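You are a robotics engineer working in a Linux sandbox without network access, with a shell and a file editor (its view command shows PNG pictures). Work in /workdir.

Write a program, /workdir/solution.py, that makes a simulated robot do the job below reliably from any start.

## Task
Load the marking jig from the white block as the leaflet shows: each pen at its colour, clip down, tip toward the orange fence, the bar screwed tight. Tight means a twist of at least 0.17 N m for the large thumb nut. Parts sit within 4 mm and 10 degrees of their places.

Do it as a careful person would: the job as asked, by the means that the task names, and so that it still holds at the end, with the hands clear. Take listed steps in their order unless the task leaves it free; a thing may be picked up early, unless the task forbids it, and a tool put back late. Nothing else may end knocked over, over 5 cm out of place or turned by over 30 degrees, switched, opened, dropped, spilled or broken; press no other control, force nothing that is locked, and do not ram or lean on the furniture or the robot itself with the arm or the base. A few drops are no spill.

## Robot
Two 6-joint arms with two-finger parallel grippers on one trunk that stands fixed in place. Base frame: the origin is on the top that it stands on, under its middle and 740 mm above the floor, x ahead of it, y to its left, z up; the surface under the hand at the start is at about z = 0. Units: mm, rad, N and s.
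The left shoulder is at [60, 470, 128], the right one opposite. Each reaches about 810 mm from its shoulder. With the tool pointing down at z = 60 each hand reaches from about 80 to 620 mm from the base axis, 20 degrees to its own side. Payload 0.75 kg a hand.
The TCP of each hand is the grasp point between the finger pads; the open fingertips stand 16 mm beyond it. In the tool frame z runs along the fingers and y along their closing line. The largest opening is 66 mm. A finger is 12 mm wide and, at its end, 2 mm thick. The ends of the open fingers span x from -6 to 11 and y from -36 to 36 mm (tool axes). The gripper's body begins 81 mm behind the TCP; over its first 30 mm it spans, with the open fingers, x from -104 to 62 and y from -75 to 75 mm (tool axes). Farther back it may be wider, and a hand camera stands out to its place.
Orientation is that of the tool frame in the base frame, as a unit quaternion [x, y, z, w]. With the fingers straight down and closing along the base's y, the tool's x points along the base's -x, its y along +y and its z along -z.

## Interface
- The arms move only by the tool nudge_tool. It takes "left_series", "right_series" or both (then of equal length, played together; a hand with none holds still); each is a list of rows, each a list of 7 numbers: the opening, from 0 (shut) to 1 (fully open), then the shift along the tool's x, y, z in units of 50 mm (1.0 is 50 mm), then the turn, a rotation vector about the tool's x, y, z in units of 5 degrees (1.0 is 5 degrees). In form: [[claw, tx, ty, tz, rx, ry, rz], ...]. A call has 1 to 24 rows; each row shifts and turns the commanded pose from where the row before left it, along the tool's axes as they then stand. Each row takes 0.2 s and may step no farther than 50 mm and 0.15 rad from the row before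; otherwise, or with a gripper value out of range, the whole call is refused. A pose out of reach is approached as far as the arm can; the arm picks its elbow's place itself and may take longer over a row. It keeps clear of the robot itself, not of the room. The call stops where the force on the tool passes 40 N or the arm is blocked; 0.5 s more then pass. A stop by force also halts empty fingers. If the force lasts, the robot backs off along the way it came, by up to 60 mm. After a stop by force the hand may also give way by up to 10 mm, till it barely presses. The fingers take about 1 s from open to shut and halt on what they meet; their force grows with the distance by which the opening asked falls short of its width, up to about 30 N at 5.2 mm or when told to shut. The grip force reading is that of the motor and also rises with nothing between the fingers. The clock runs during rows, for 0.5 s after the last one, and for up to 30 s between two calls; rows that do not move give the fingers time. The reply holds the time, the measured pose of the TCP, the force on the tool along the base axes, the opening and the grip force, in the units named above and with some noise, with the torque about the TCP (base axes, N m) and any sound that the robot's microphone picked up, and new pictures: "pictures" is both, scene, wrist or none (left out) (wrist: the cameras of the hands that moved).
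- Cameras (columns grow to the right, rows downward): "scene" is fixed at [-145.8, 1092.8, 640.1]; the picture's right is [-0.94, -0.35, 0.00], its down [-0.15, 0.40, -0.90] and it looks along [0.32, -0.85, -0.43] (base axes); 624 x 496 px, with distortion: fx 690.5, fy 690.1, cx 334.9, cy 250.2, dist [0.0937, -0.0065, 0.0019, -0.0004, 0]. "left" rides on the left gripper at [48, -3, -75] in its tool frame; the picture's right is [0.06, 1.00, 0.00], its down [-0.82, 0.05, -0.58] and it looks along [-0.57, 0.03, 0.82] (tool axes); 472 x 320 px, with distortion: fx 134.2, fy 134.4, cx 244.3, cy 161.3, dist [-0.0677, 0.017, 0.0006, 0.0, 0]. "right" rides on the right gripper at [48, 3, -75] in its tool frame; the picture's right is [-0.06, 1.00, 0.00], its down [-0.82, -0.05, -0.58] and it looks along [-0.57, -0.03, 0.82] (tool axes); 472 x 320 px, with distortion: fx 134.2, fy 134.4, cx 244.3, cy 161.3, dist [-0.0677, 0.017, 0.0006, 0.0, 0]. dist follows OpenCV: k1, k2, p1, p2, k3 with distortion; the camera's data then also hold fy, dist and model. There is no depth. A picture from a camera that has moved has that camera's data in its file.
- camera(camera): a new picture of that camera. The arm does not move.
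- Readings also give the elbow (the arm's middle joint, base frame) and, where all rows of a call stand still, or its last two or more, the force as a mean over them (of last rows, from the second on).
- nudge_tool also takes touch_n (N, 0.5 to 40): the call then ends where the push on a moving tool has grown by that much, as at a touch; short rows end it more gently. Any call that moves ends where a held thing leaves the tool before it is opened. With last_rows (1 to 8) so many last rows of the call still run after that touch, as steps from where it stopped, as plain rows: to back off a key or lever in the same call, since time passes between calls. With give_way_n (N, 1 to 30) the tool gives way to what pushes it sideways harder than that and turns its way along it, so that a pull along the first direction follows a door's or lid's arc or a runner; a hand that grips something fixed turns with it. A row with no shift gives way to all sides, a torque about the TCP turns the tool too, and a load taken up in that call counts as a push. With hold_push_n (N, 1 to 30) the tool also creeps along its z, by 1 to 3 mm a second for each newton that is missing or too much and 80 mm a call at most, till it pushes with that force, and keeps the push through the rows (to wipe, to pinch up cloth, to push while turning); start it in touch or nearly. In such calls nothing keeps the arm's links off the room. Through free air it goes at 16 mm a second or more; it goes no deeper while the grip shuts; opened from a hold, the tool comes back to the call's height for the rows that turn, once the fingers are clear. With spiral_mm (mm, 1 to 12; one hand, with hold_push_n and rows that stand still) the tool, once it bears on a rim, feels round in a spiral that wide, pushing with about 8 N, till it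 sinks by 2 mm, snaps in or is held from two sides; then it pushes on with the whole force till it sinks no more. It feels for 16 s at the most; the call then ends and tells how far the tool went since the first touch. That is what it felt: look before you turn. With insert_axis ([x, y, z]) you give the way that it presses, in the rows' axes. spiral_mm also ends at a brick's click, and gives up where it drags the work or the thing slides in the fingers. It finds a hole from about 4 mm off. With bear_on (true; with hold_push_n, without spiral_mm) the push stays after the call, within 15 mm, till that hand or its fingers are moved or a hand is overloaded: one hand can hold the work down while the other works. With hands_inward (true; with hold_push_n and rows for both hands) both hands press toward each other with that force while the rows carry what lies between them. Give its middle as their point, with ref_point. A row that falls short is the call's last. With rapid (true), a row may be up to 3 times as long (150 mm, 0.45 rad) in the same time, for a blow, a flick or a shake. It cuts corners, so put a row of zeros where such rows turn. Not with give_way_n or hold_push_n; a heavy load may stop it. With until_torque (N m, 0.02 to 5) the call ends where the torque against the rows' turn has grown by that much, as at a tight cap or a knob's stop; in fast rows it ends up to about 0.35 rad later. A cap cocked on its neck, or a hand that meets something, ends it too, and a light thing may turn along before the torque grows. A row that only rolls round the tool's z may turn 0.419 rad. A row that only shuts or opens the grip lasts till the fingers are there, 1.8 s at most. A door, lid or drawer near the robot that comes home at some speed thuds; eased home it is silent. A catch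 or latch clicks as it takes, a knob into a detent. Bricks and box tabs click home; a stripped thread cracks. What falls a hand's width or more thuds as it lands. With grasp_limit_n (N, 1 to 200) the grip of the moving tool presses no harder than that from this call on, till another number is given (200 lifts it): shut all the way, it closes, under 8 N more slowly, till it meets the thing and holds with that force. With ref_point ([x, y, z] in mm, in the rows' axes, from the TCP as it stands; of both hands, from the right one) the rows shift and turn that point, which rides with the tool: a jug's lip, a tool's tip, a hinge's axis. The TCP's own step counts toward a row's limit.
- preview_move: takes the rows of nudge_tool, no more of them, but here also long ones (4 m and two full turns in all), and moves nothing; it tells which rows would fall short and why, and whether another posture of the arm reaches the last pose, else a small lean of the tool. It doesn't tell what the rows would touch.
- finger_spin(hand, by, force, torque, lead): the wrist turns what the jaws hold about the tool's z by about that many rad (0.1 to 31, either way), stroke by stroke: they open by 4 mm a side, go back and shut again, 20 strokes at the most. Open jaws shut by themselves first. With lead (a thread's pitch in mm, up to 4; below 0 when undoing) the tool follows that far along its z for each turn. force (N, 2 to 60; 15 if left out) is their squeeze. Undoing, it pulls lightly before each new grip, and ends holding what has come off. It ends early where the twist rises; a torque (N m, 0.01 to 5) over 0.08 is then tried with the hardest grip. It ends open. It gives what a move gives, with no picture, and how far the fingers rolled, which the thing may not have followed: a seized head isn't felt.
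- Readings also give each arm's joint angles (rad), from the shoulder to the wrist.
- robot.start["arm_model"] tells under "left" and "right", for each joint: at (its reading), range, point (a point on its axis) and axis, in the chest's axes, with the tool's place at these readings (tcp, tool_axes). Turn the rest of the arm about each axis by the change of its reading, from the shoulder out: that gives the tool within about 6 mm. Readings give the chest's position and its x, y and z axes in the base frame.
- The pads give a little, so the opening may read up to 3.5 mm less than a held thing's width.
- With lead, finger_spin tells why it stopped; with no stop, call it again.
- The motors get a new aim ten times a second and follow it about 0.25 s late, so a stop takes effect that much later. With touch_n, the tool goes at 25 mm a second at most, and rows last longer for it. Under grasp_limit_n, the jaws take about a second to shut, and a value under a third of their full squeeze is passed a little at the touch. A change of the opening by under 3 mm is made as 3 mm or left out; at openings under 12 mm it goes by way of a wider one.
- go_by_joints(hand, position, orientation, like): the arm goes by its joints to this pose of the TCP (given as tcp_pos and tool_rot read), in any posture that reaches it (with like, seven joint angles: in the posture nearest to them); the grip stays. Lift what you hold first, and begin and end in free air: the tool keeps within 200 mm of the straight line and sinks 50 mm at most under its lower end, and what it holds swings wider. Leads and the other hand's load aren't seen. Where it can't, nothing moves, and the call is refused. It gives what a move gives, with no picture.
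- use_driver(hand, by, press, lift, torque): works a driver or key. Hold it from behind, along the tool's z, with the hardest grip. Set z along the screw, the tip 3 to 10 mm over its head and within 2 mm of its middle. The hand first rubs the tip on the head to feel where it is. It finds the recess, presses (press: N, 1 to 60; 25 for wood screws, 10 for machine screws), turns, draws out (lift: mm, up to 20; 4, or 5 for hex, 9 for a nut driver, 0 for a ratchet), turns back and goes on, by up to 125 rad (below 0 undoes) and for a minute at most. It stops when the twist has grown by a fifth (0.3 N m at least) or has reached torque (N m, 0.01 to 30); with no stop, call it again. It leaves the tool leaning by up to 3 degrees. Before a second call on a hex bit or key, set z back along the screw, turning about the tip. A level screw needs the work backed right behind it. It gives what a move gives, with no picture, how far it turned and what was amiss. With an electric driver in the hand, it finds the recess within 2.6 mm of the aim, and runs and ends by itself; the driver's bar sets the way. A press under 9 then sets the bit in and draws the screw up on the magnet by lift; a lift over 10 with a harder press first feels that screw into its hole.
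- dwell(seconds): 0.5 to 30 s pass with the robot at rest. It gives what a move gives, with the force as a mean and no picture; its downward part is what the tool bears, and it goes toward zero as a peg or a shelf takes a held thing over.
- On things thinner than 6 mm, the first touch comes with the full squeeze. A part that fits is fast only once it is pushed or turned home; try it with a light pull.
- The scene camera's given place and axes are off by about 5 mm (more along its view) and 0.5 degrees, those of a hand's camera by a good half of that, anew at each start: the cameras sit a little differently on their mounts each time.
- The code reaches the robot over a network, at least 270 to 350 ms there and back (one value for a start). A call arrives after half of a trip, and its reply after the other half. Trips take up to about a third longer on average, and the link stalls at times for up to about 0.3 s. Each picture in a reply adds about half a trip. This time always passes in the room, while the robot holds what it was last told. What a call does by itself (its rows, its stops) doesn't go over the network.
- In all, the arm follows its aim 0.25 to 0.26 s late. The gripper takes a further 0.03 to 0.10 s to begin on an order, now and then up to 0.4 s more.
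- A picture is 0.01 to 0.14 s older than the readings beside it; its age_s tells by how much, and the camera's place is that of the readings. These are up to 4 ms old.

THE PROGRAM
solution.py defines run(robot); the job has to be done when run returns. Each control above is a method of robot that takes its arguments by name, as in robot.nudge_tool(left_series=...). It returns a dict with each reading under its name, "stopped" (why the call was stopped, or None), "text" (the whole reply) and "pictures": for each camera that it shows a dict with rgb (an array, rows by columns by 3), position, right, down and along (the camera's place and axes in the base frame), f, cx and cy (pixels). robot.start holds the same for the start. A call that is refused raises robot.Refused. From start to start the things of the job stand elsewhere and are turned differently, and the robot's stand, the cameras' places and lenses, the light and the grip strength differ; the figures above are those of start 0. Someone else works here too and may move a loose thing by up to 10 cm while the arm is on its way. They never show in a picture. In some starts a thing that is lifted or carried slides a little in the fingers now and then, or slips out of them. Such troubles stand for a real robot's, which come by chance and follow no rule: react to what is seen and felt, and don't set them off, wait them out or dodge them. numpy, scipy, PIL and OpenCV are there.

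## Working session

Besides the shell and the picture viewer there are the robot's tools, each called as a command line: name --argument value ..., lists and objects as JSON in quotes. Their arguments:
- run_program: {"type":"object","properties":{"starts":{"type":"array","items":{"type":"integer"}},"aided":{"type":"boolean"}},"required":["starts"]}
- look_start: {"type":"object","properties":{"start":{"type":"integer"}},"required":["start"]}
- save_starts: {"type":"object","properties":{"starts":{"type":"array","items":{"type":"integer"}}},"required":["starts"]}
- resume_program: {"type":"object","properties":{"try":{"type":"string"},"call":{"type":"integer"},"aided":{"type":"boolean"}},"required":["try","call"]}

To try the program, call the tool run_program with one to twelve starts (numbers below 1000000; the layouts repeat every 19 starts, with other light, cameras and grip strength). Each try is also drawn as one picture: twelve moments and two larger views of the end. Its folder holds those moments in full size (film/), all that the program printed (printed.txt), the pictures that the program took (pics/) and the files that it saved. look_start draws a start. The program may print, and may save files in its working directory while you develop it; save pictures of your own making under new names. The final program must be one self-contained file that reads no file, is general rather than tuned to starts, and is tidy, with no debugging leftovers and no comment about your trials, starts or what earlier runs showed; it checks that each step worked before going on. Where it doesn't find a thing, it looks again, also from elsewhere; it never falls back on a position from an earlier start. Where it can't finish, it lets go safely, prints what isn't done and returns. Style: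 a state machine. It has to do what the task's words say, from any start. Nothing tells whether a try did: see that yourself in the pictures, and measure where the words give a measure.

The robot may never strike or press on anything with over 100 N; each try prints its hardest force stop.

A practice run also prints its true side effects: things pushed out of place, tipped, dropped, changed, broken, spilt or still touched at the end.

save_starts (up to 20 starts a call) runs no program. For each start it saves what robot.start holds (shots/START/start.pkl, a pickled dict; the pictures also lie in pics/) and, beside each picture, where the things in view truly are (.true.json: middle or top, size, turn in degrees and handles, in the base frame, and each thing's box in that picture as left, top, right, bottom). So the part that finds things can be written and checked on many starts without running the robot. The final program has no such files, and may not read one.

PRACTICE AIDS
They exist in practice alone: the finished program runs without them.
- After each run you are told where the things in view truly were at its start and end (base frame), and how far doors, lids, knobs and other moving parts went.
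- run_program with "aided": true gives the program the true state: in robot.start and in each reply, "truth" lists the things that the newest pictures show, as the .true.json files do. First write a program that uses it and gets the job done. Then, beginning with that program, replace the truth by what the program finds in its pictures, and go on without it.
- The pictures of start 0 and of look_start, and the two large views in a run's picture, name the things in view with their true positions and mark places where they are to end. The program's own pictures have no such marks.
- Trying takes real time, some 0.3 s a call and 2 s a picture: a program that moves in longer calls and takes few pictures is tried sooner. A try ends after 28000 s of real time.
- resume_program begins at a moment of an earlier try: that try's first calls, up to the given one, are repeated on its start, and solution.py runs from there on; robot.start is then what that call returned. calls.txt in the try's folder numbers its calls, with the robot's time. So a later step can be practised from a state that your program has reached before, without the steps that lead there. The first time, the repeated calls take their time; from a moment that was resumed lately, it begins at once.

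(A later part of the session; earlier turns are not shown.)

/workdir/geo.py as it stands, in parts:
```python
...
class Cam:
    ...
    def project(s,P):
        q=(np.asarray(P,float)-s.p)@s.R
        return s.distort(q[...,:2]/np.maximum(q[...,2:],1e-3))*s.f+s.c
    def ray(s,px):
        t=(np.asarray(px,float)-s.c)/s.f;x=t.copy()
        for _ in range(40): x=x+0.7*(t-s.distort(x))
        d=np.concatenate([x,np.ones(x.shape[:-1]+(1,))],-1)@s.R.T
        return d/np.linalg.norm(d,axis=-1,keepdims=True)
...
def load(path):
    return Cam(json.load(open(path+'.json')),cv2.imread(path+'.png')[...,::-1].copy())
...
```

View /workdir/tmp/a.png

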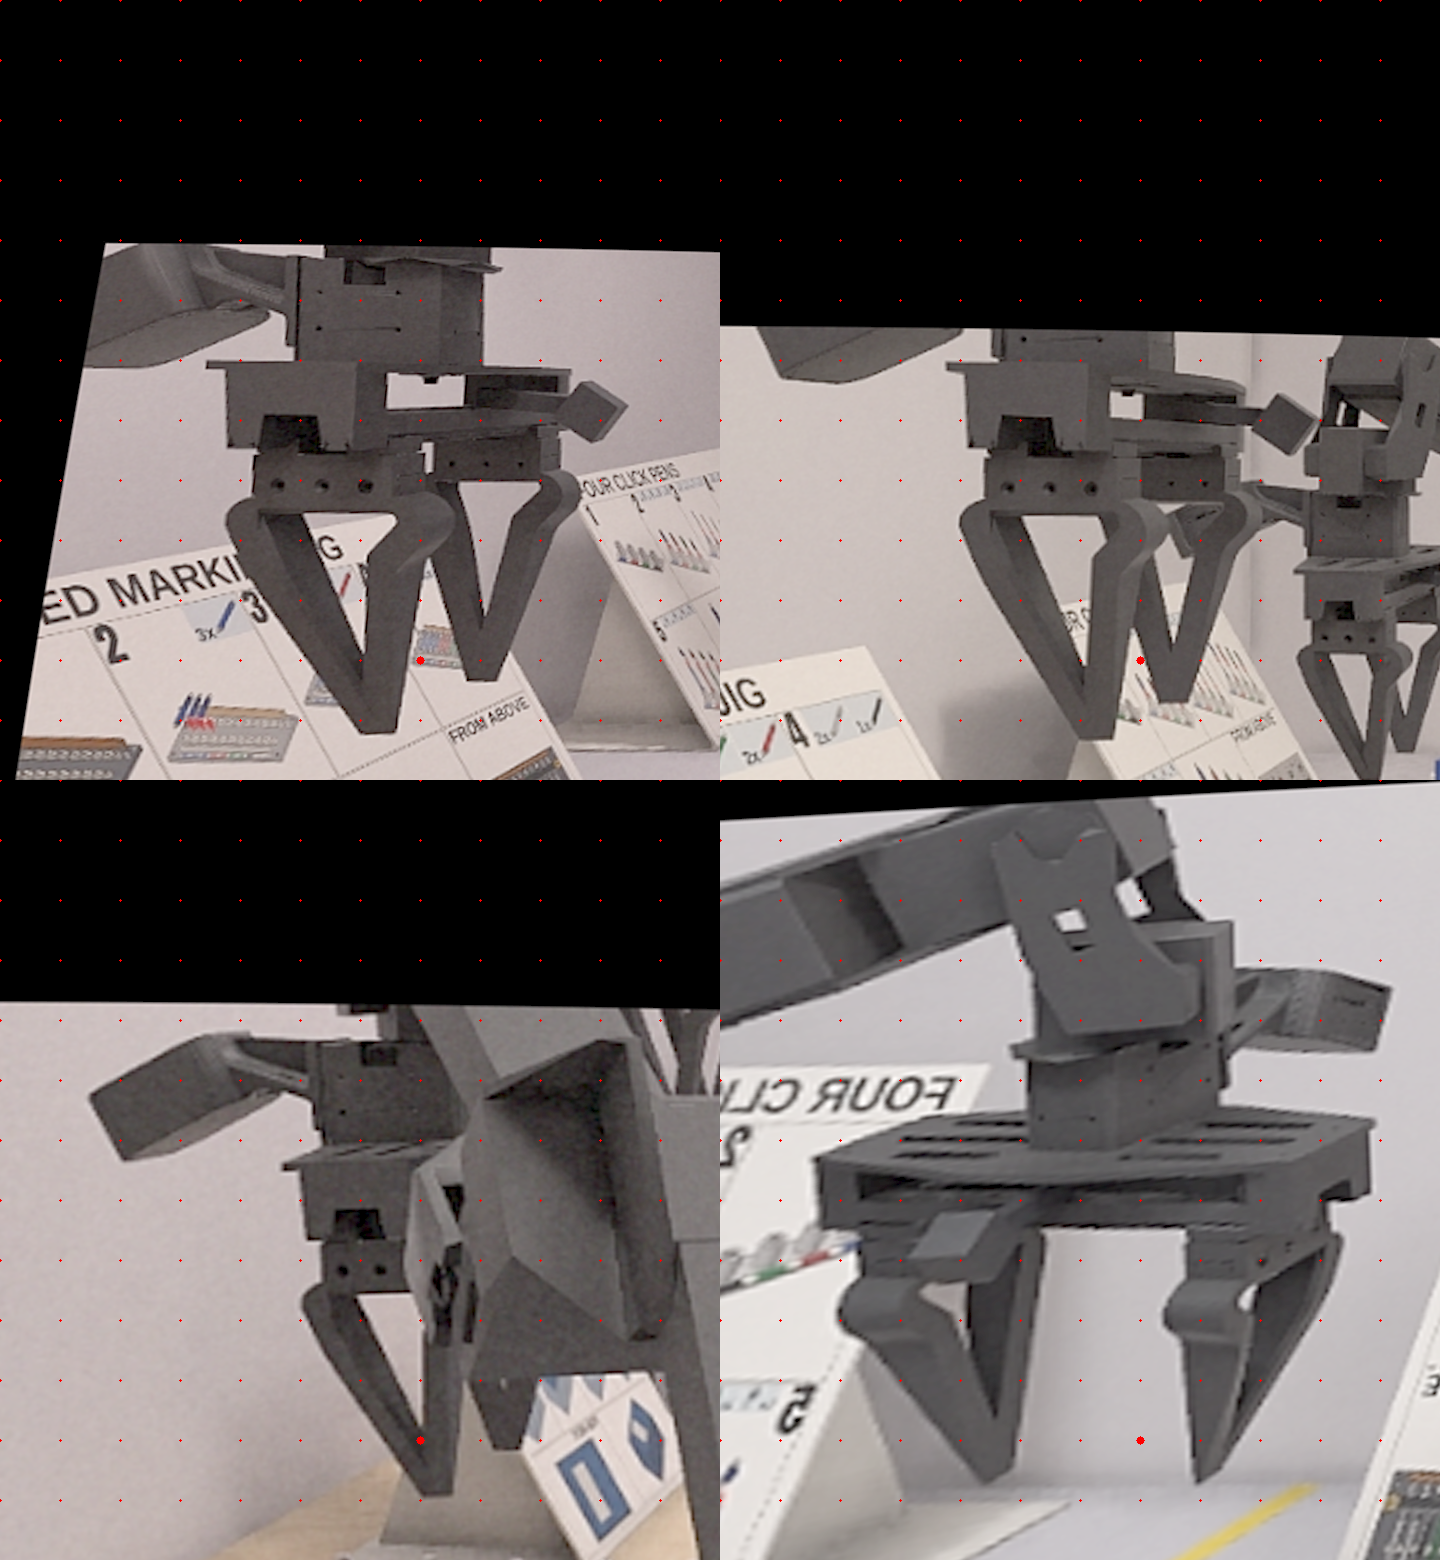

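```bash
cd /workdir; cat > vis.py <<'E'
from geo import *
from scipy.ndimage import map_coordinates, gaussian_filter1d
import copy
COL=dict(table=(205,198,203),plate=(112,108,120),white=(250,243,238),orange=(225,120,45),blue=(50,80,180),red=(205,45,55),green=(45,140,70),black=(50,47,50),grey=(200,195,205),steel=(150,145,152),brass=(190,135,50),bar=(70,66,70))
class Body:
    """convex prism: polygon `base` (n,3) swept by `sweep`"""
    def __init__(s,base,sweep,colour,flat=False,edges=True):
        a=np.array(base,float);b=a+sweep;n=len(a);s.colour=np.array(COL[colour],float);s.name=colour
        nx=np.roll(a,-1,0);mid=(a.mean(0)+b.mean(0))/2
        N=np.vstack([np.cross(nx-a,sweep),[sweep,sweep]]).astype(float);N/=np.linalg.norm(N,axis=1)[:,None]
        Q=np.vstack([a,a[:1],b[:1]]);N*=np.sign(((Q-mid)*N).sum(1))[:,None]
        s.N=N;s.D=(N*Q).sum(1)
        top=np.stack([b,nx+sweep],1)
        s.E=top if flat else np.concatenate([top,np.stack([a,nx],1),np.stack([a,b],1)])
        if not edges: s.E=s.E[:0]
def box(x0,x1,y0,y1,z0,z1,c,**k): return Body([(x0,y0,z0),(x1,y0,z0),(x1,y1,z0),(x0,y1,z0)],np.array([0,0,z1-z0]),c,**k)
def cyl(x,y,r,z0,z1,c,n=14,**k):
    t=np.arange(n)*2*np.pi/n;r=r*2/(1+np.cos(np.pi/n))
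    return Body(np.stack([x+r*np.cos(t),y+r*np.sin(t),z0+0*t],1),np.array([0,0,z1-z0]),c,**k)
class Scene:
    def __init__(s,bodies):
        s.b=bodies;s.N=np.vstack([b.N for b in bodies]).astype(np.float32);s.D=np.concatenate([b.D for b in bodies]).astype(np.float32)
        s.first=np.cumsum([0]+[len(b.N) for b in bodies])[:-1]
        s.owner=np.concatenate([[i]*len(b.N) for i,b in enumerate(bodies)])
        s.E=np.concatenate([b.E for b in bodies]);s.Eo=np.concatenate([[i]*len(b.E) for i,b in enumerate(bodies)]).astype(int)
        shade=np.interp(s.N[:,2],[-1,0,0.7,1],[0.4,0.6,0.88,1])
        s.colour=np.array([b.colour for b in bodies])[s.owner]*shade[:,None]
    def cast(s,o,d):
        den=d.astype(np.float32)@s.N.T;den[np.abs(den)<1e-7]=1e-7
        t=(s.D-s.N@o.astype(np.float32))/den
        tin=np.where(den<0,t,-1e9);t0=np.maximum.reduceat(tin,s.first,1);t1=np.minimum.reduceat(np.where(den>0,t,1e9),s.first,1)
        t0=np.where((t0<=t1)&(t0>0),t0,1e9);b=t0.argmin(1);dist=t0.min(1)
        face=np.where(s.owner[None]==b[:,None],tin,-2e9).argmax(1)
        return dist,b,face
    def samples(s,cam,mask,gap=4.0,contrast=28):
        A,B=s.E[:,0],s.E[:,1]
        rng=np.maximum(np.linalg.norm((A+B)/2-cam.p,axis=1),30)
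        n=np.clip((np.linalg.norm(B-A,axis=1)*cam.f[0]/rng/gap+0.7).astype(int),0,80)
        e=np.repeat(np.arange(len(n)),n);t=(np.arange(n.sum())-np.repeat(np.cumsum(n)-n,n)+0.5)/n[e]
        P=A[e]+t[:,None]*(B-A)[e];q=(P-cam.p)@cam.R
        px=cam.project(P);H,W=mask.shape
        ok=(q[:,2]>0.35*np.linalg.norm(q,axis=1))&(px[:,0]>3)&(px[:,0]<W-4)&(px[:,1]>3)&(px[:,1]<H-4)
        e,t,P,px=e[ok],t[ok],P[ok],px[ok]
        ok=mask[px[:,1].round().astype(int),px[:,0].round().astype(int)]>0
        e,t,P,px=e[ok],t[ok],P[ok],px[ok]
        T=(B-A)[e];T/=np.linalg.norm(T,axis=1)[:,None]
        tg=cam.project(P+0.1*T)-px;tg/=np.linalg.norm(tg,axis=1)[:,None]+1e-9
        nr=np.stack([-tg[:,1],tg[:,0]],1);r=np.linalg.norm(P-cam.p,axis=1)
        hit=[s.cast(cam.p,cam.ray(px+k*nr)) for k in (-1.3,-0.15,0.15,1.3)]
        own=np.zeros(len(P),bool);clear=np.ones(len(P),bool)
        for d,b,f in hit[1:3]:
            own|=(b==s.Eo[e])&(np.abs(d-r)<3);clear&=d>r-3
        c=[s.colour[f] for d,b,f in hit];diff=c[2]-c[1]
        size=np.linalg.norm(diff,axis=1)/1.73
        ok=own&clear&(size>contrast)&(np.abs(c[0]-c[1]).max(1)<0.4*size)&(np.abs(c[3]-c[2]).max(1)<0.4*size)&(hit[0][0]<1e8)&(hit[3][0]<1e8)
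        return dict(e=e[ok],t=t[ok],P=P[ok],px=px[ok],n=nr[ok],diff=diff[ok])
def moved(cam,d):
    c=copy.copy(cam);c.p=cam.p+d[:3];c.R=Rot.from_rotvec(d[3:]).as_matrix()@cam.R;return c
def jac(cam,S):
    h=np.array([.05]*3+[3e-4]*3)
    return np.stack([((moved(cam,np.eye(6)[i]*h[i]).project(S['P'])-S['px'])*S['n']).sum(1)/h[i] for i in range(6)],1)
STEP=0.5
def profiles(cam,S,L,mask=None):
    u=np.arange(-L,L+1e-6,STEP);tg=np.stack([S['n'][:,1],-S['n'][:,0]],1)
    im=cam.rgb.astype(np.float32);acc=0
    for k in (-1,0,1):
        q=(S['px'][:,None]+u[None,:,None]*S['n'][:,None]+k*tg[:,None]).astype(np.float32)
        acc=acc+cv2.remap(im,q[...,0],q[...,1],cv2.INTER_CUBIC,borderMode=cv2.BORDER_REPLICATE)/3
    g=gaussian_filter1d(acc,0.6/STEP,axis=1,order=1,mode='nearest')/STEP
    w=S['diff']/np.linalg.norm(S['diff'],axis=1)[:,None]
    r=(g*w[:,None]).sum(2)/1.73
    if mask is not None:
        q=(S['px'][:,None]+u[None,:,None]*S['n'][:,None]).astype(np.float32)
        r=r*cv2.remap(mask.astype(np.float32),q[...,0],q[...,1],cv2.INTER_NEAREST)
    return u,r
def peaks(u,r,near,sig):
    mid=r[:,1:-1];pk=(mid>=r[:,:-2])&(mid>r[:,2:])&(mid>3.5)
    sc=np.where(pk,np.sqrt(np.maximum(mid,0))*np.exp(-0.5*((u[1:-1]-near[:,None])/sig)**2),0)
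    k=sc.argmax(1)+1;i=np.arange(len(r));a,b,c=r[i,k-1],r[i,k],r[i,k+1]
    off=u[k]+STEP*0.5*(a-c)/np.minimum(a-2*b+c,-1e-6)
    return off,np.where(sc.max(1)>0,np.clip(b/15,0,1),0)
def search(J,u,r,sd,rng,n=3000):
    r=np.clip(r/12,0,1);mean=np.zeros(6);C=np.diag(sd**2);i=np.arange(len(J))
    for blur in (3,2,1.3,0.8):
        rb=gaussian_filter1d(r,blur/STEP,axis=1,mode='constant');rb=rb-gaussian_filter1d(r,3*blur/STEP,axis=1,mode='constant')*0.7
        d=rng.multivariate_normal(mean,C,n);d[0]=mean
        k=np.clip(((d@J.T-u[0])/STEP).round().astype(int),0,len(u)-1)
        sc=rb[i[None],k].mean(1);best=d[np.argsort(-sc)[:25]]
        mean=best[0];C=np.cov(best.T)+1e-3*np.diag(sd**2)
    return mean
def locate(scene,cam,mask,sd,wide=True):
    sd=np.array([sd[0]]*3+[np.radians(sd[1])]*3);c=cam;tot=np.zeros(6);rng=np.random.default_rng(0)
    if wide:
        S=scene.samples(c,mask,7);J=jac(c,S)
        u,r=profiles(c,S,30,mask);d=search(J,u,r,sd,rng);c=moved(c,d);tot+=d
    for sig in (3,1.5,1.0):
        S=scene.samples(c,mask);J=jac(c,S);u,r=profiles(c,S,7,mask);d=np.zeros(6)
        for it in range(5):
            off,w=peaks(u,r,J@d,sig);res=off-J@d;w=w/(1+(res/(0.35*sig))**2)
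            H=(J*w[:,None]).T@J/0.5**2+np.diag(1/sd**2)
            d=d+np.linalg.solve(H,(J*w[:,None]).T@res/0.5**2-(tot+d)/sd**2)
        c=moved(c,d);tot+=d
    return c,dict(S=S,res=res,w=w,good=((np.abs(res)<0.7)&(w>0)).mean(),n=len(res),cov=np.linalg.inv(H),d=tot)
def draw(cam,info,k=3):
    im=cv2.resize(cam.rgb,None,fx=k,fy=k,interpolation=cv2.INTER_CUBIC)
    for p,r,w in zip(cam.project(info['S']['P']),info['res'],info['w']):
        cv2.circle(im,tuple((((p+.5)*k-.5)*16).round().astype(int)),16,(0,255,0) if abs(r)<.7 and w>0 else (255,0,255),-1,cv2.LINE_AA,4)
    return im[...,::-1]
E
cat > model.py <<'E'
from vis import *
PAR=dict(px0=205,px1=392,pw=160,pz=10,wx0=232,wx1=238,ww=130,wz=27,fx0=387,fx1=393,fw=130,fz=32,
 ax0=268,ax1=280,bx0=342,bx1=354,slot=1.8,sh=21,th=28,tw=3.5,endw=129,pitch=26,
 sx0=210,sx1=229,sw=130,qx0=212,qx1=227,qw=10,stx=348,sty=148,str=7,stz=31,scx0=221,scx1=380,scy=149,scr=5,scz=12,
 kx0=235,kx1=451,ky0=208,ky1=300,kz=42)
ORDER=['blue']*3+['red']*2+['green']*2+['black','grey','grey']
def bodies(p,pens=True):
    g=type('G',(),p);B=[box(-300,900,-900,560,-5,0,'table',edges=False)]
    B+=[box(g.px0,g.px1,-g.pw,g.pw,0,g.pz,'plate'),box(g.wx0,g.wx1,-g.ww,g.ww,g.pz,g.wz,'white'),box(g.fx0,g.fx1,-g.fw,g.fw,g.pz,g.fz,'orange')]
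    for x0,x1 in ((g.ax0,g.ax1),(g.bx0,g.bx1)):
        for i in range(11):
            y=(5-i)*g.pitch;h=g.pitch/2-g.slot
            lo=[(y-h,g.pz),(y-h,g.sh),(y-g.tw,g.th)];hi=[(y+g.tw,g.th),(y+h,g.sh),(y+h,g.pz)]
            if i==0: hi=[(g.endw,g.th),(g.endw,g.pz)]
            if i==10: lo=[(-g.endw,g.pz),(-g.endw,g.th)]
            B.append(Body([(x0,a,b) for a,b in lo+hi],np.array([x1-x0,0,0]),'white'))
    B.append(box(g.sx0,g.sx1,-g.sw,g.sw,g.pz,g.pz+.2,'white',flat=True))
    for i,c in enumerate(ORDER):
        y=(4.5-i)*g.pitch;B.append(box(g.qx0,g.qx1,y-g.qw,y+g.qw,g.pz,g.pz+.3,c,flat=True))
    for s in (-1,1):
        B.append(cyl(g.stx,s*g.sty,g.str,g.pz,g.stz,'steel'))
        B.append(cyl(g.stx,s*g.sty,3,g.stz,58,'steel',n=8,edges=False))
        for x in (g.scx0,g.scx1): B.append(cyl(x,s*g.scy,g.scr,g.pz,g.scz,'black',n=10))
    B.append(box(g.kx0,g.kx1,g.ky0,g.ky1,0,g.kz,'white'))
    if pens:
        for r,row in enumerate((['red','blue','black','blue','green'],['blue','green','grey','red','grey'])):
            for i,c in enumerate(row):
                B.append(cyl(259+42*i,231+48*r,5.75,g.kz,131,c,n=12))
                B.append(cyl(259+42*i,231+48*r,5.,131,146,'steel',n=6,edges=False))
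    return B
def darkmask(cam):
    if cam.rgb.shape[0]!=320: return np.ones(cam.rgb.shape[:2],np.uint8)
    m=np.ones((320,472),np.uint8)
    cv2.fillPoly(m,[np.array([(0,143),(110,140),(205,124),(212,140),(165,262),(130,319),(0,319)]),np.array([(471,158),(390,150),(290,128),(284,145),(325,270),(360,319),(471,319)])],0)
    m[300:]=0
    return m
E
cat > tmp/f1.py <<'E'
import sys,time; sys.path.insert(0,'.')
from model import *
np.set_printoptions(precision=2,suppress=True,linewidth=170)
sc=Scene(bodies(PAR));ims=[]
for n in ['006_left','015_left','019_left','023_left','032_right','017_scene']:
    c=load('runs/003_start6/pics/'+n);t=time.time()
    c2,info=locate(sc,c,darkmask(c),(8,3) if 'scene' not in n else (6,.5))
    print(n,info['n'],info['good'],info['d'][:3],np.degrees(info['d'][3:]),time.time()-t)
    ims.append(draw(c2,info,2)[:460,:944] if 'scene' not in n else draw(c2,info,2)[500:960,100:1044])
cv2.imwrite('tmp/a.png',np.vstack([np.hstack(ims[i:i+2]) for i in (0,2,4)]))
E
python3 tmp/f1.py
```

```text
006_left 537 0.6256983240223464 [-0.06  2.9   1.7 ] [-0.16  1.24 -1.77] 0.5100183486938477
015_left 767 0.6466753585397653 [2.02 4.21 2.83] [ 0.31  1.07 -1.88] 0.4611072540283203
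019_left 709 0.5923836389280677 [2.23 3.03 1.55] [ 0.61  0.31 -1.38] 0.28008055686950684
023_left 655 0.5679389312977099 [ 5.26  4.95 -0.62] [ 2.31 -0.14  0.54] 0.29813122749328613
032_right 507 0.5187376725838264 [-6.62  4.74 -3.25] [-1.93 -5.3   0.28] 0.24033713340759277
017_scene 1635 0.5902140672782875 [-15.79  -7.93 -10.78] [ 0.18 -0.74  0.55] 0.9878170490264893
```

View /workdir/tmp/a.png

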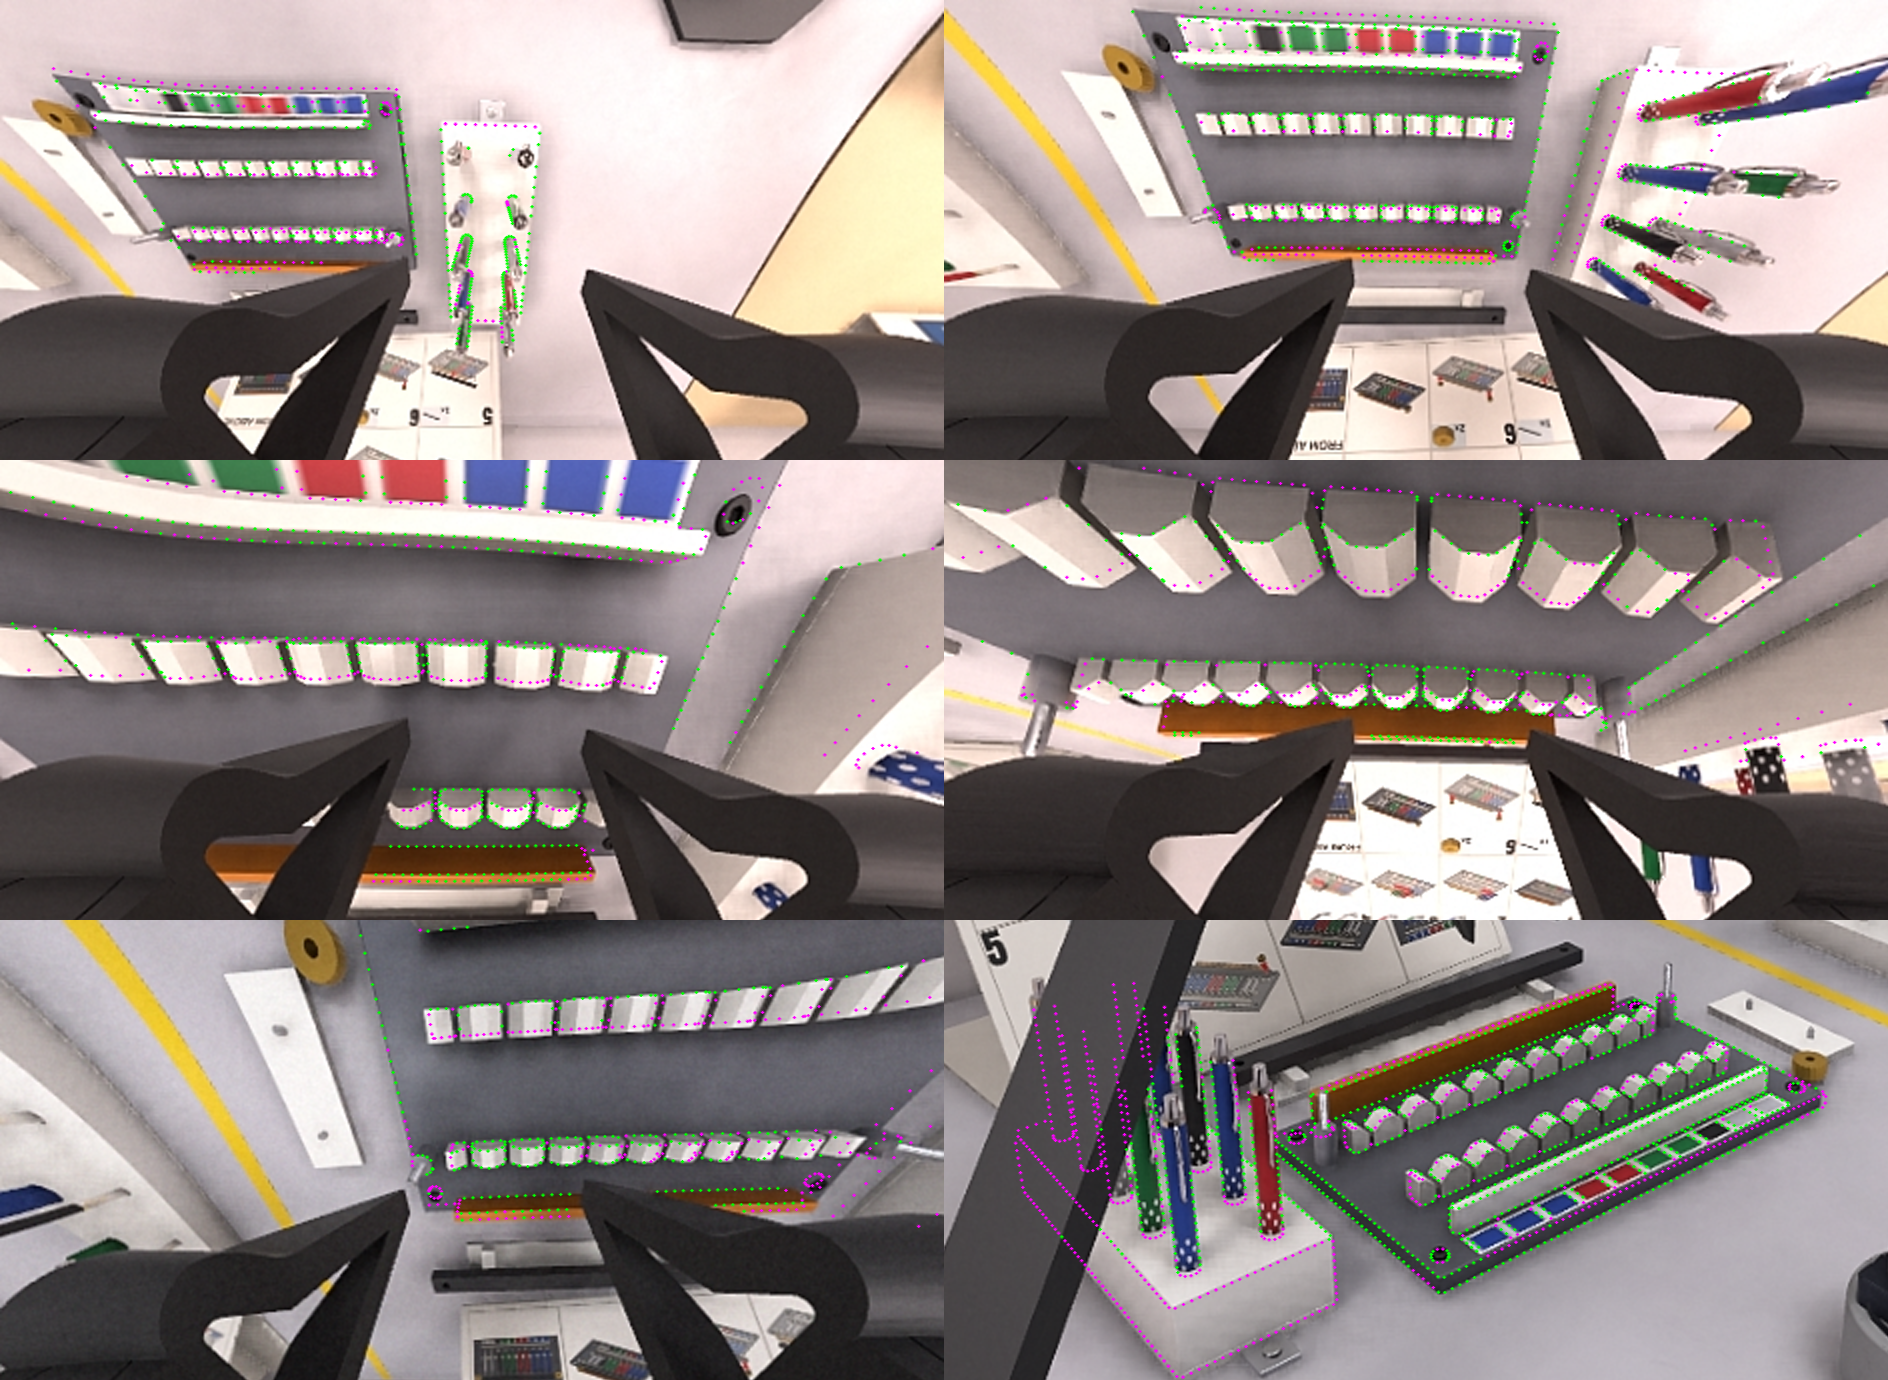

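```bash
cd /workdir; python3 - <<'E'
import re
s=open('model.py').read()
s=s.replace("259+42*i","261+42*i").replace("5.75,g.kz,131","g.pr,g.kz,g.ptop").replace("5.,131,146","4.,g.ptop,146")
s=s.replace("kz=42)","kz=42,pr=5.75,ptop=131,hx0=255,hx1=345,hy0=-218,hy1=-182,hz=8)").replace("ax1=280","ax1=283").replace("px0=205","px0=208").replace("bx0=342,bx1=354","bx0=341,bx1=356").replace("kx0=235","kx0=238")
s=s.replace("    if pens:","    B.append(box(g.hx0,g.hx1,g.hy0,g.hy1,0,g.hz,'white'))\n    if pens:")
open('model.py','w').write(s)
E
cat > tmp/ba.py <<'E'
import sys,time,glob; sys.path.insert(0,'.')
from model import *
np.set_printoptions(precision=2,suppress=True,linewidth=170)
OFF={0:(-50,50),2:(0,100),4:(0,100),5:(-50,50),8:(-50,0),10:(0,50),12:(-50,0)}
cams=[]
for f in sorted(glob.glob('runs/003_start6/pics/*.png')):
    n=f.split('/')[-1][:-4]
    if n in('024_left','025_left','000_left') or ('scene' in n and n[:3] not in('000','031')): continue
    cams.append((n,load(f[:-4])))
for st in (1,2,3,4,7,8,10,11,13,14,15,16,18):
    c=load(f'shots/{st}/pics/000_scene');c.p=c.p-np.r_[OFF.get(st,(0,0)),0];cams.append((f's{st}',c))
c0=[c for n,c in cams]
p=dict(PAR);keys=list(p)
for it in range(6):
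    sc=Scene(bodies(p));dE=[]
    for k in keys:
        q=dict(p);q[k]+=0.05;dE.append((Scene(bodies(q)).E-sc.E)/0.05)
    dE=np.array(dE);H=np.eye(len(keys))/5**2;b=np.zeros(len(keys));G=[]
    for i,(n,c) in enumerate(cams):
        hand=c.rgb.shape[0]==320
        c,info=locate(sc,c,darkmask(c),(8,3) if hand else (8,.6),wide=it==0);cams[i]=(n,c);G.append(info['good'])
        if info['good']<.35: continue
        S=sc.samples(c,darkmask(c));J=jac(c,S);u,r=profiles(c,S,9,darkmask(c));sig=[4,3,2,1.5,1,1][it]
        off,w=peaks(u,r,np.zeros(len(r)),sig);w=w/(1+(off/(.5*sig))**2)/0.25
        dP=dE[:,S['e'],0]*(1-S['t'])[:,None]+dE[:,S['e'],1]*S['t'][:,None]
        K=-(dP*J[None,:,:3]).sum(2).T
        A=np.linalg.inv((J*w[:,None]).T@J+1e-6*np.eye(6));B=(K*w[:,None]).T@J
        H+=(K*w[:,None]).T@K-B@A@B.T;b+=(K*w[:,None]).T@off-B@A@((J*w[:,None]).T@off)
    d=np.linalg.solve(H,b)
    for k,x in zip(keys,d): p[k]+=x
    print(it,np.mean(G),np.min(G),{k:round(float(v),1) for k,v in p.items()},flush=True)
for (n,c),o,g in zip(cams,c0,G): print(n,round(g,2),c.p-o.p,np.degrees(Rot.from_matrix(c.R@o.R.T).as_rotvec()))
pickle.dump(p,open('tmp/par.pkl','wb'))
E
python3 tmp/ba.py
```

```text
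0 0.6223024453755358 0.40620957309184996 {'px0': 209.7, 'px1': 393.2, 'pw': 159.6, 'pz': 11.6, 'wx0': 232.9, 'wx1': 238.7, 'ww': 130.2, 'wz': 29.2, 'fx0': 384.7, 'fx1': 392.5, 'fw': 130.7, 'fz': 33.5, 'ax0': 268.9, 'ax1': 282.9, 'bx0': 341.1, 'bx1': 353.5, 'slot': 2.0, 'sh': 21.9, 'th': 28.8, 'tw': 4.0, 'endw': 130.4, 'pitch': 26.0, 'sx0': 210.7, 'sx1': 229.1, 'sw': 130.4, 'qx0': 213.0, 'qx1': 226.9, 'qw': 9.9, 'stx': 347.1, 'sty': 147.0, 'str': 6.6, 'stz': 34.2, 'scx0': 224.1, 'scx1': 381.5, 'scy': 148.4, 'scr': 4.5, 'scz': 14.4, 'kx0': 235.8, 'kx1': 454.5, 'ky0': 209.5, 'ky1': 300.1, 'kz': 46.6, 'pr': 5.7, 'ptop': 134.1, 'hx0': 254.6, 'hx1': 345.4, 'hy0': -215.6, 'hy1': -183.2, 'hz': 11.7}
1 0.8186410054528691 0.4790755777638976 {'px0': 209.7, 'px1': 395.7, 'pw': 159.4, 'pz': 11.8, 'wx0': 233.3, 'wx1': 239.0, 'ww': 130.4, 'wz': 29.3, 'fx0': 384.4, 'fx1': 392.4, 'fw': 130.6, 'fz': 33.9, 'ax0': 269.2, 'ax1': 283.1, 'bx0': 341.1, 'bx1': 353.2, 'slot': 2.1, 'sh': 22.2, 'th': 29.1, 'tw': 4.1, 'endw': 130.8, 'pitch': 26.0, 'sx0': 210.9, 'sx1': 229.4, 'sw': 130.3, 'qx0': 213.4, 'qx1': 227.0, 'qw': 9.8, 'stx': 347.1, 'sty': 146.7, 'str': 6.8, 'stz': 35.3, 'scx0': 225.1, 'scx1': 382.0, 'scy': 148.0, 'scr': 4.8, 'scz': 14.1, 'kx0': 235.1, 'kx1': 455.2, 'ky0': 209.7, 'ky1': 300.1, 'kz': 47.6, 'pr': 5.7, 'ptop': 134.7, 'hx0': 253.8, 'hx1': 346.1, 'hy0': -214.7, 'hy1': -184.3, 'hz': 13.9}
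2 0.8442822942101622 0.48296122209165687 {'px0': 209.7, 'px1': 396.5, 'pw': 159.4, 'pz': 11.8, 'wx0': 233.3, 'wx1': 239.1, 'ww': 130.5, 'wz': 29.3, 'fx0': 384.3, 'fx1': 392.3, 'fw': 130.5, 'fz': 34.0, 'ax0': 269.2, 'ax1': 283.2, 'bx0': 341.1, 'bx1': 353.1, 'slot': 2.0, 'sh': 22.2, 'th': 29.2, 'tw': 4.1, 'endw': 130.9, 'pitch': 26.0, 'sx0': 211.0, 'sx1': 229.5, 'sw': 130.3, 'qx0': 213.5, 'qx1': 227.0, 'qw': 9.8, 'stx': 347.2, 'sty': 146.7, 'str': 6.8, 'stz': 35.3, 'scx0': 225.2, 'scx1': 382.1, 'scy': 148.0, 'scr': 4.9, 'scz': 14.1, 'kx0': 235.0, 'kx1': 455.3, 'ky0': 209.7, 'ky1': 300.1, 'kz': 47.6, 'pr': 5.7, 'ptop': 134.7, 'hx0': 253.3, 'hx1': 346.3, 'hy0': -215.1, 'hy1': -184.4, 'hz': 14.4}
3 0.8472420741413529 0.4777777777777778 {'px0': 209.7, 'px1': 396.7, 'pw': 159.4, 'pz': 11.8, 'wx0': 233.3, 'wx1': 239.1, 'ww': 130.5, 'wz': 29.3, 'fx0': 384.3, 'fx1': 392.2, 'fw': 130.5, 'fz': 34.0, 'ax0': 269.2, 'ax1': 283.2, 'bx0': 341.1, 'bx1': 353.1, 'slot': 2.0, 'sh': 22.1, 'th': 29.2, 'tw': 4.1, 'endw': 130.9, 'pitch': 26.0, 'sx0': 211.0, 'sx1': 229.5, 'sw': 130.3, 'qx0': 213.5, 'qx1': 227.0, 'qw': 9.8, 'stx': 347.2, 'sty': 146.7, 'str': 6.8, 'stz': 35.2, 'scx0': 225.2, 'scx1': 382.1, 'scy': 148.0, 'scr': 4.9, 'scz': 14.0, 'kx0': 235.1, 'kx1': 455.3, 'ky0': 209.7, 'ky1': 300.1, 'kz': 47.6, 'pr': 5.7, 'ptop': 134.7, 'hx0': 252.8, 'hx1': 346.8, 'hy0': -216.0, 'hy1': -185.3, 'hz': 14.2}
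4 0.8456978895835039 0.4772196261682243 {'px0': 209.7, 'px1': 396.7, 'pw': 159.4, 'pz': 11.8, 'wx0': 233.3, 'wx1': 239.1, 'ww': 130.6, 'wz': 29.2, 'fx0': 384.3, 'fx1': 392.1, 'fw': 130.5, 'fz': 33.9, 'ax0': 269.2, 'ax1': 283.2, 'bx0': 341.0, 'bx1': 353.1, 'slot': 2.0, 'sh': 22.1, 'th': 29.1, 'tw': 4.1, 'endw': 130.9, 'pitch': 26.0, 'sx0': 211.0, 'sx1': 229.5, 'sw': 130.3, 'qx0': 213.5, 'qx1': 227.0, 'qw': 9.8, 'stx': 347.2, 'sty': 146.8, 'str': 6.8, 'stz': 35.1, 'scx0': 225.2, 'scx1': 382.1, 'scy': 147.9, 'scr': 4.9, 'scz': 13.9, 'kx0': 235.1, 'kx1': 455.3, 'ky0': 209.7, 'ky1': 300.0, 'kz': 47.5, 'pr': 5.7, 'ptop': 134.7, 'hx0': 252.5, 'hx1': 346.6, 'hy0': -216.8, 'hy1': -185.1, 'hz': 14.3}
5 0.8453303227210134 0.4783878504672897 {'px0': 209.7, 'px1': 396.7, 'pw': 159.4, 'pz': 11.7, 'wx0': 233.3, 'wx1': 239.1, 'ww': 130.6, 'wz': 29.2, 'fx0': 384.3, 'fx1': 392.1, 'fw': 130.5, 'fz': 33.9, 'ax0': 269.2, 'ax1': 283.2, 'bx0': 341.0, 'bx1': 353.1, 'slot': 2.0, 'sh': 22.1, 'th': 29.1, 'tw': 4.1, 'endw': 130.9, 'pitch': 26.0, 'sx0': 211.0, 'sx1': 229.5, 'sw': 130.3, 'qx0': 213.5, 'qx1': 227.0, 'qw': 9.8, 'stx': 347.2, 'sty': 146.8, 'str': 6.8, 'stz': 35.0, 'scx0': 225.2, 'scx1': 382.1, 'scy': 147.9, 'scr': 4.9, 'scz': 13.9, 'kx0': 235.1, 'kx1': 455.3, 'ky0': 209.7, 'ky1': 300.0, 'kz': 47.5, 'pr': 5.7, 'ptop': 134.7, 'hx0': 252.2, 'hx1': 346.6, 'hy0': -217.7, 'hy1': -184.9, 'hz': 14.4}
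000_right 0.91 [-2.71  8.45 -4.27] [-1.35 -4.02 -2.27]
000_scene 0.86 [-0.61 -4.56 -3.81] [0.05 0.13 0.1 ]
006_left 0.85 [3.71 2.84 3.5 ] [-0.08  1.55 -1.91]
007_left 0.76 [3.85 3.   3.22] [ 0.07  1.56 -1.59]
008_left 0.85 [3.53 2.02 4.13] [ 0.03  1.53 -1.55]
009_left 0.76 [3.58 1.61 4.46] [-0.09  1.55 -1.49]
011_left 0.77 [4.04 1.56 4.61] [-0.24  1.75 -1.52]
012_left 0.78 [5.37 2.43 5.18] [-1.44  1.4  -1.66]
013_left 0.87 [6.14 3.07 5.33] [-1.99  1.3  -1.4 ]
015_left 0.87 [5.12 3.74 3.4 ] [ 0.38  1.51 -1.99]
017_left 0.86 [5.19 3.82 3.63] [ 0.48  1.38 -1.94]
018_left 0.91 [4.94 3.25 3.45] [ 0.39  1.4  -1.45]
019_left 0.86 [5.61 3.19 3.22] [ 0.51  1.59 -1.35]
020_left 0.92 [4.94 3.21 3.36] [ 0.3   1.36 -1.53]
022_left 0.89 [6.46 4.89 0.87] [2.28 0.4  0.3 ]
023_left 0.91 [6.87 5.11 1.07] [2.29 0.25 0.39]
026_left 0.88 [4.2  4.41 2.1 ] [ 0.79  1.1  -1.29]
027_left 0.88 [2.71 4.46 2.16] [ 0.15  1.44 -1.41]
031_right 0.87 [ 0.01  5.58 -3.75] [-2.55 -3.93 -0.52]
031_scene 0.86 [-0.65 -4.55 -3.82] [0.05 0.13 0.1 ]
032_right 0.86 [-2.1   5.42 -4.38] [-2.12 -4.13  0.34]
033_right 0.83 [-2.53  5.51 -4.37] [-1.93 -4.04  0.62]
034_right 0.82 [-1.8   5.54 -4.19] [-2.41 -3.74  0.63]
036_right 0.76 [-0.13  8.   -0.29] [-3.21 -3.79  0.88]
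037_right 0.83 [-6.34  9.97 -0.02] [-2.49 -4.22 -2.02]
038_right 0.86 [-5.17  8.5  -4.92] [-2.2  -4.07 -1.87]
s1 0.48 [ 4.77 -6.81 -0.42] [0.07 0.13 0.2 ]
s2 0.87 [ 1.07 -4.44 -0.7 ] [-0.09 -0.   -0.02]
s3 0.86 [-2.82  0.07  0.32] [-0.35  0.33 -0.28]
s4 0.88 [ -2.28 -10.59  -0.3 ] [ 0.09 -0.11  0.11]
s7 0.89 [ 3.65 -2.97 -3.12] [-0.45 -0.22  0.2 ]
s8 0.81 [ 2.14 -4.15 -3.72] [ 0.49 -0.07  0.34]
s10 0.88 [ 0.24  0.87 -3.27] [-0.32 -0.03  0.41]
s11 0.83 [ 3.63 -5.3   3.18] [ 0.43 -0.2  -0.14]
s13 0.88 [ -1.79 -10.7   -0.14] [ 0.16  0.8  -0.7 ]
s14 0.9 [ 4.87  5.66 -7.47] [-0.63 -0.27  0.29]
s15 0.88 [ 0.69 -0.11 -2.19] [ 0.11 -0.37  0.11]
s16 0.85 [-3.29 -4.46  0.22] [-0.36 -0.12 -0.16]
s18 0.88 [-3.97  8.56  5.09] [ 0.12  0.28 -0.43]
```

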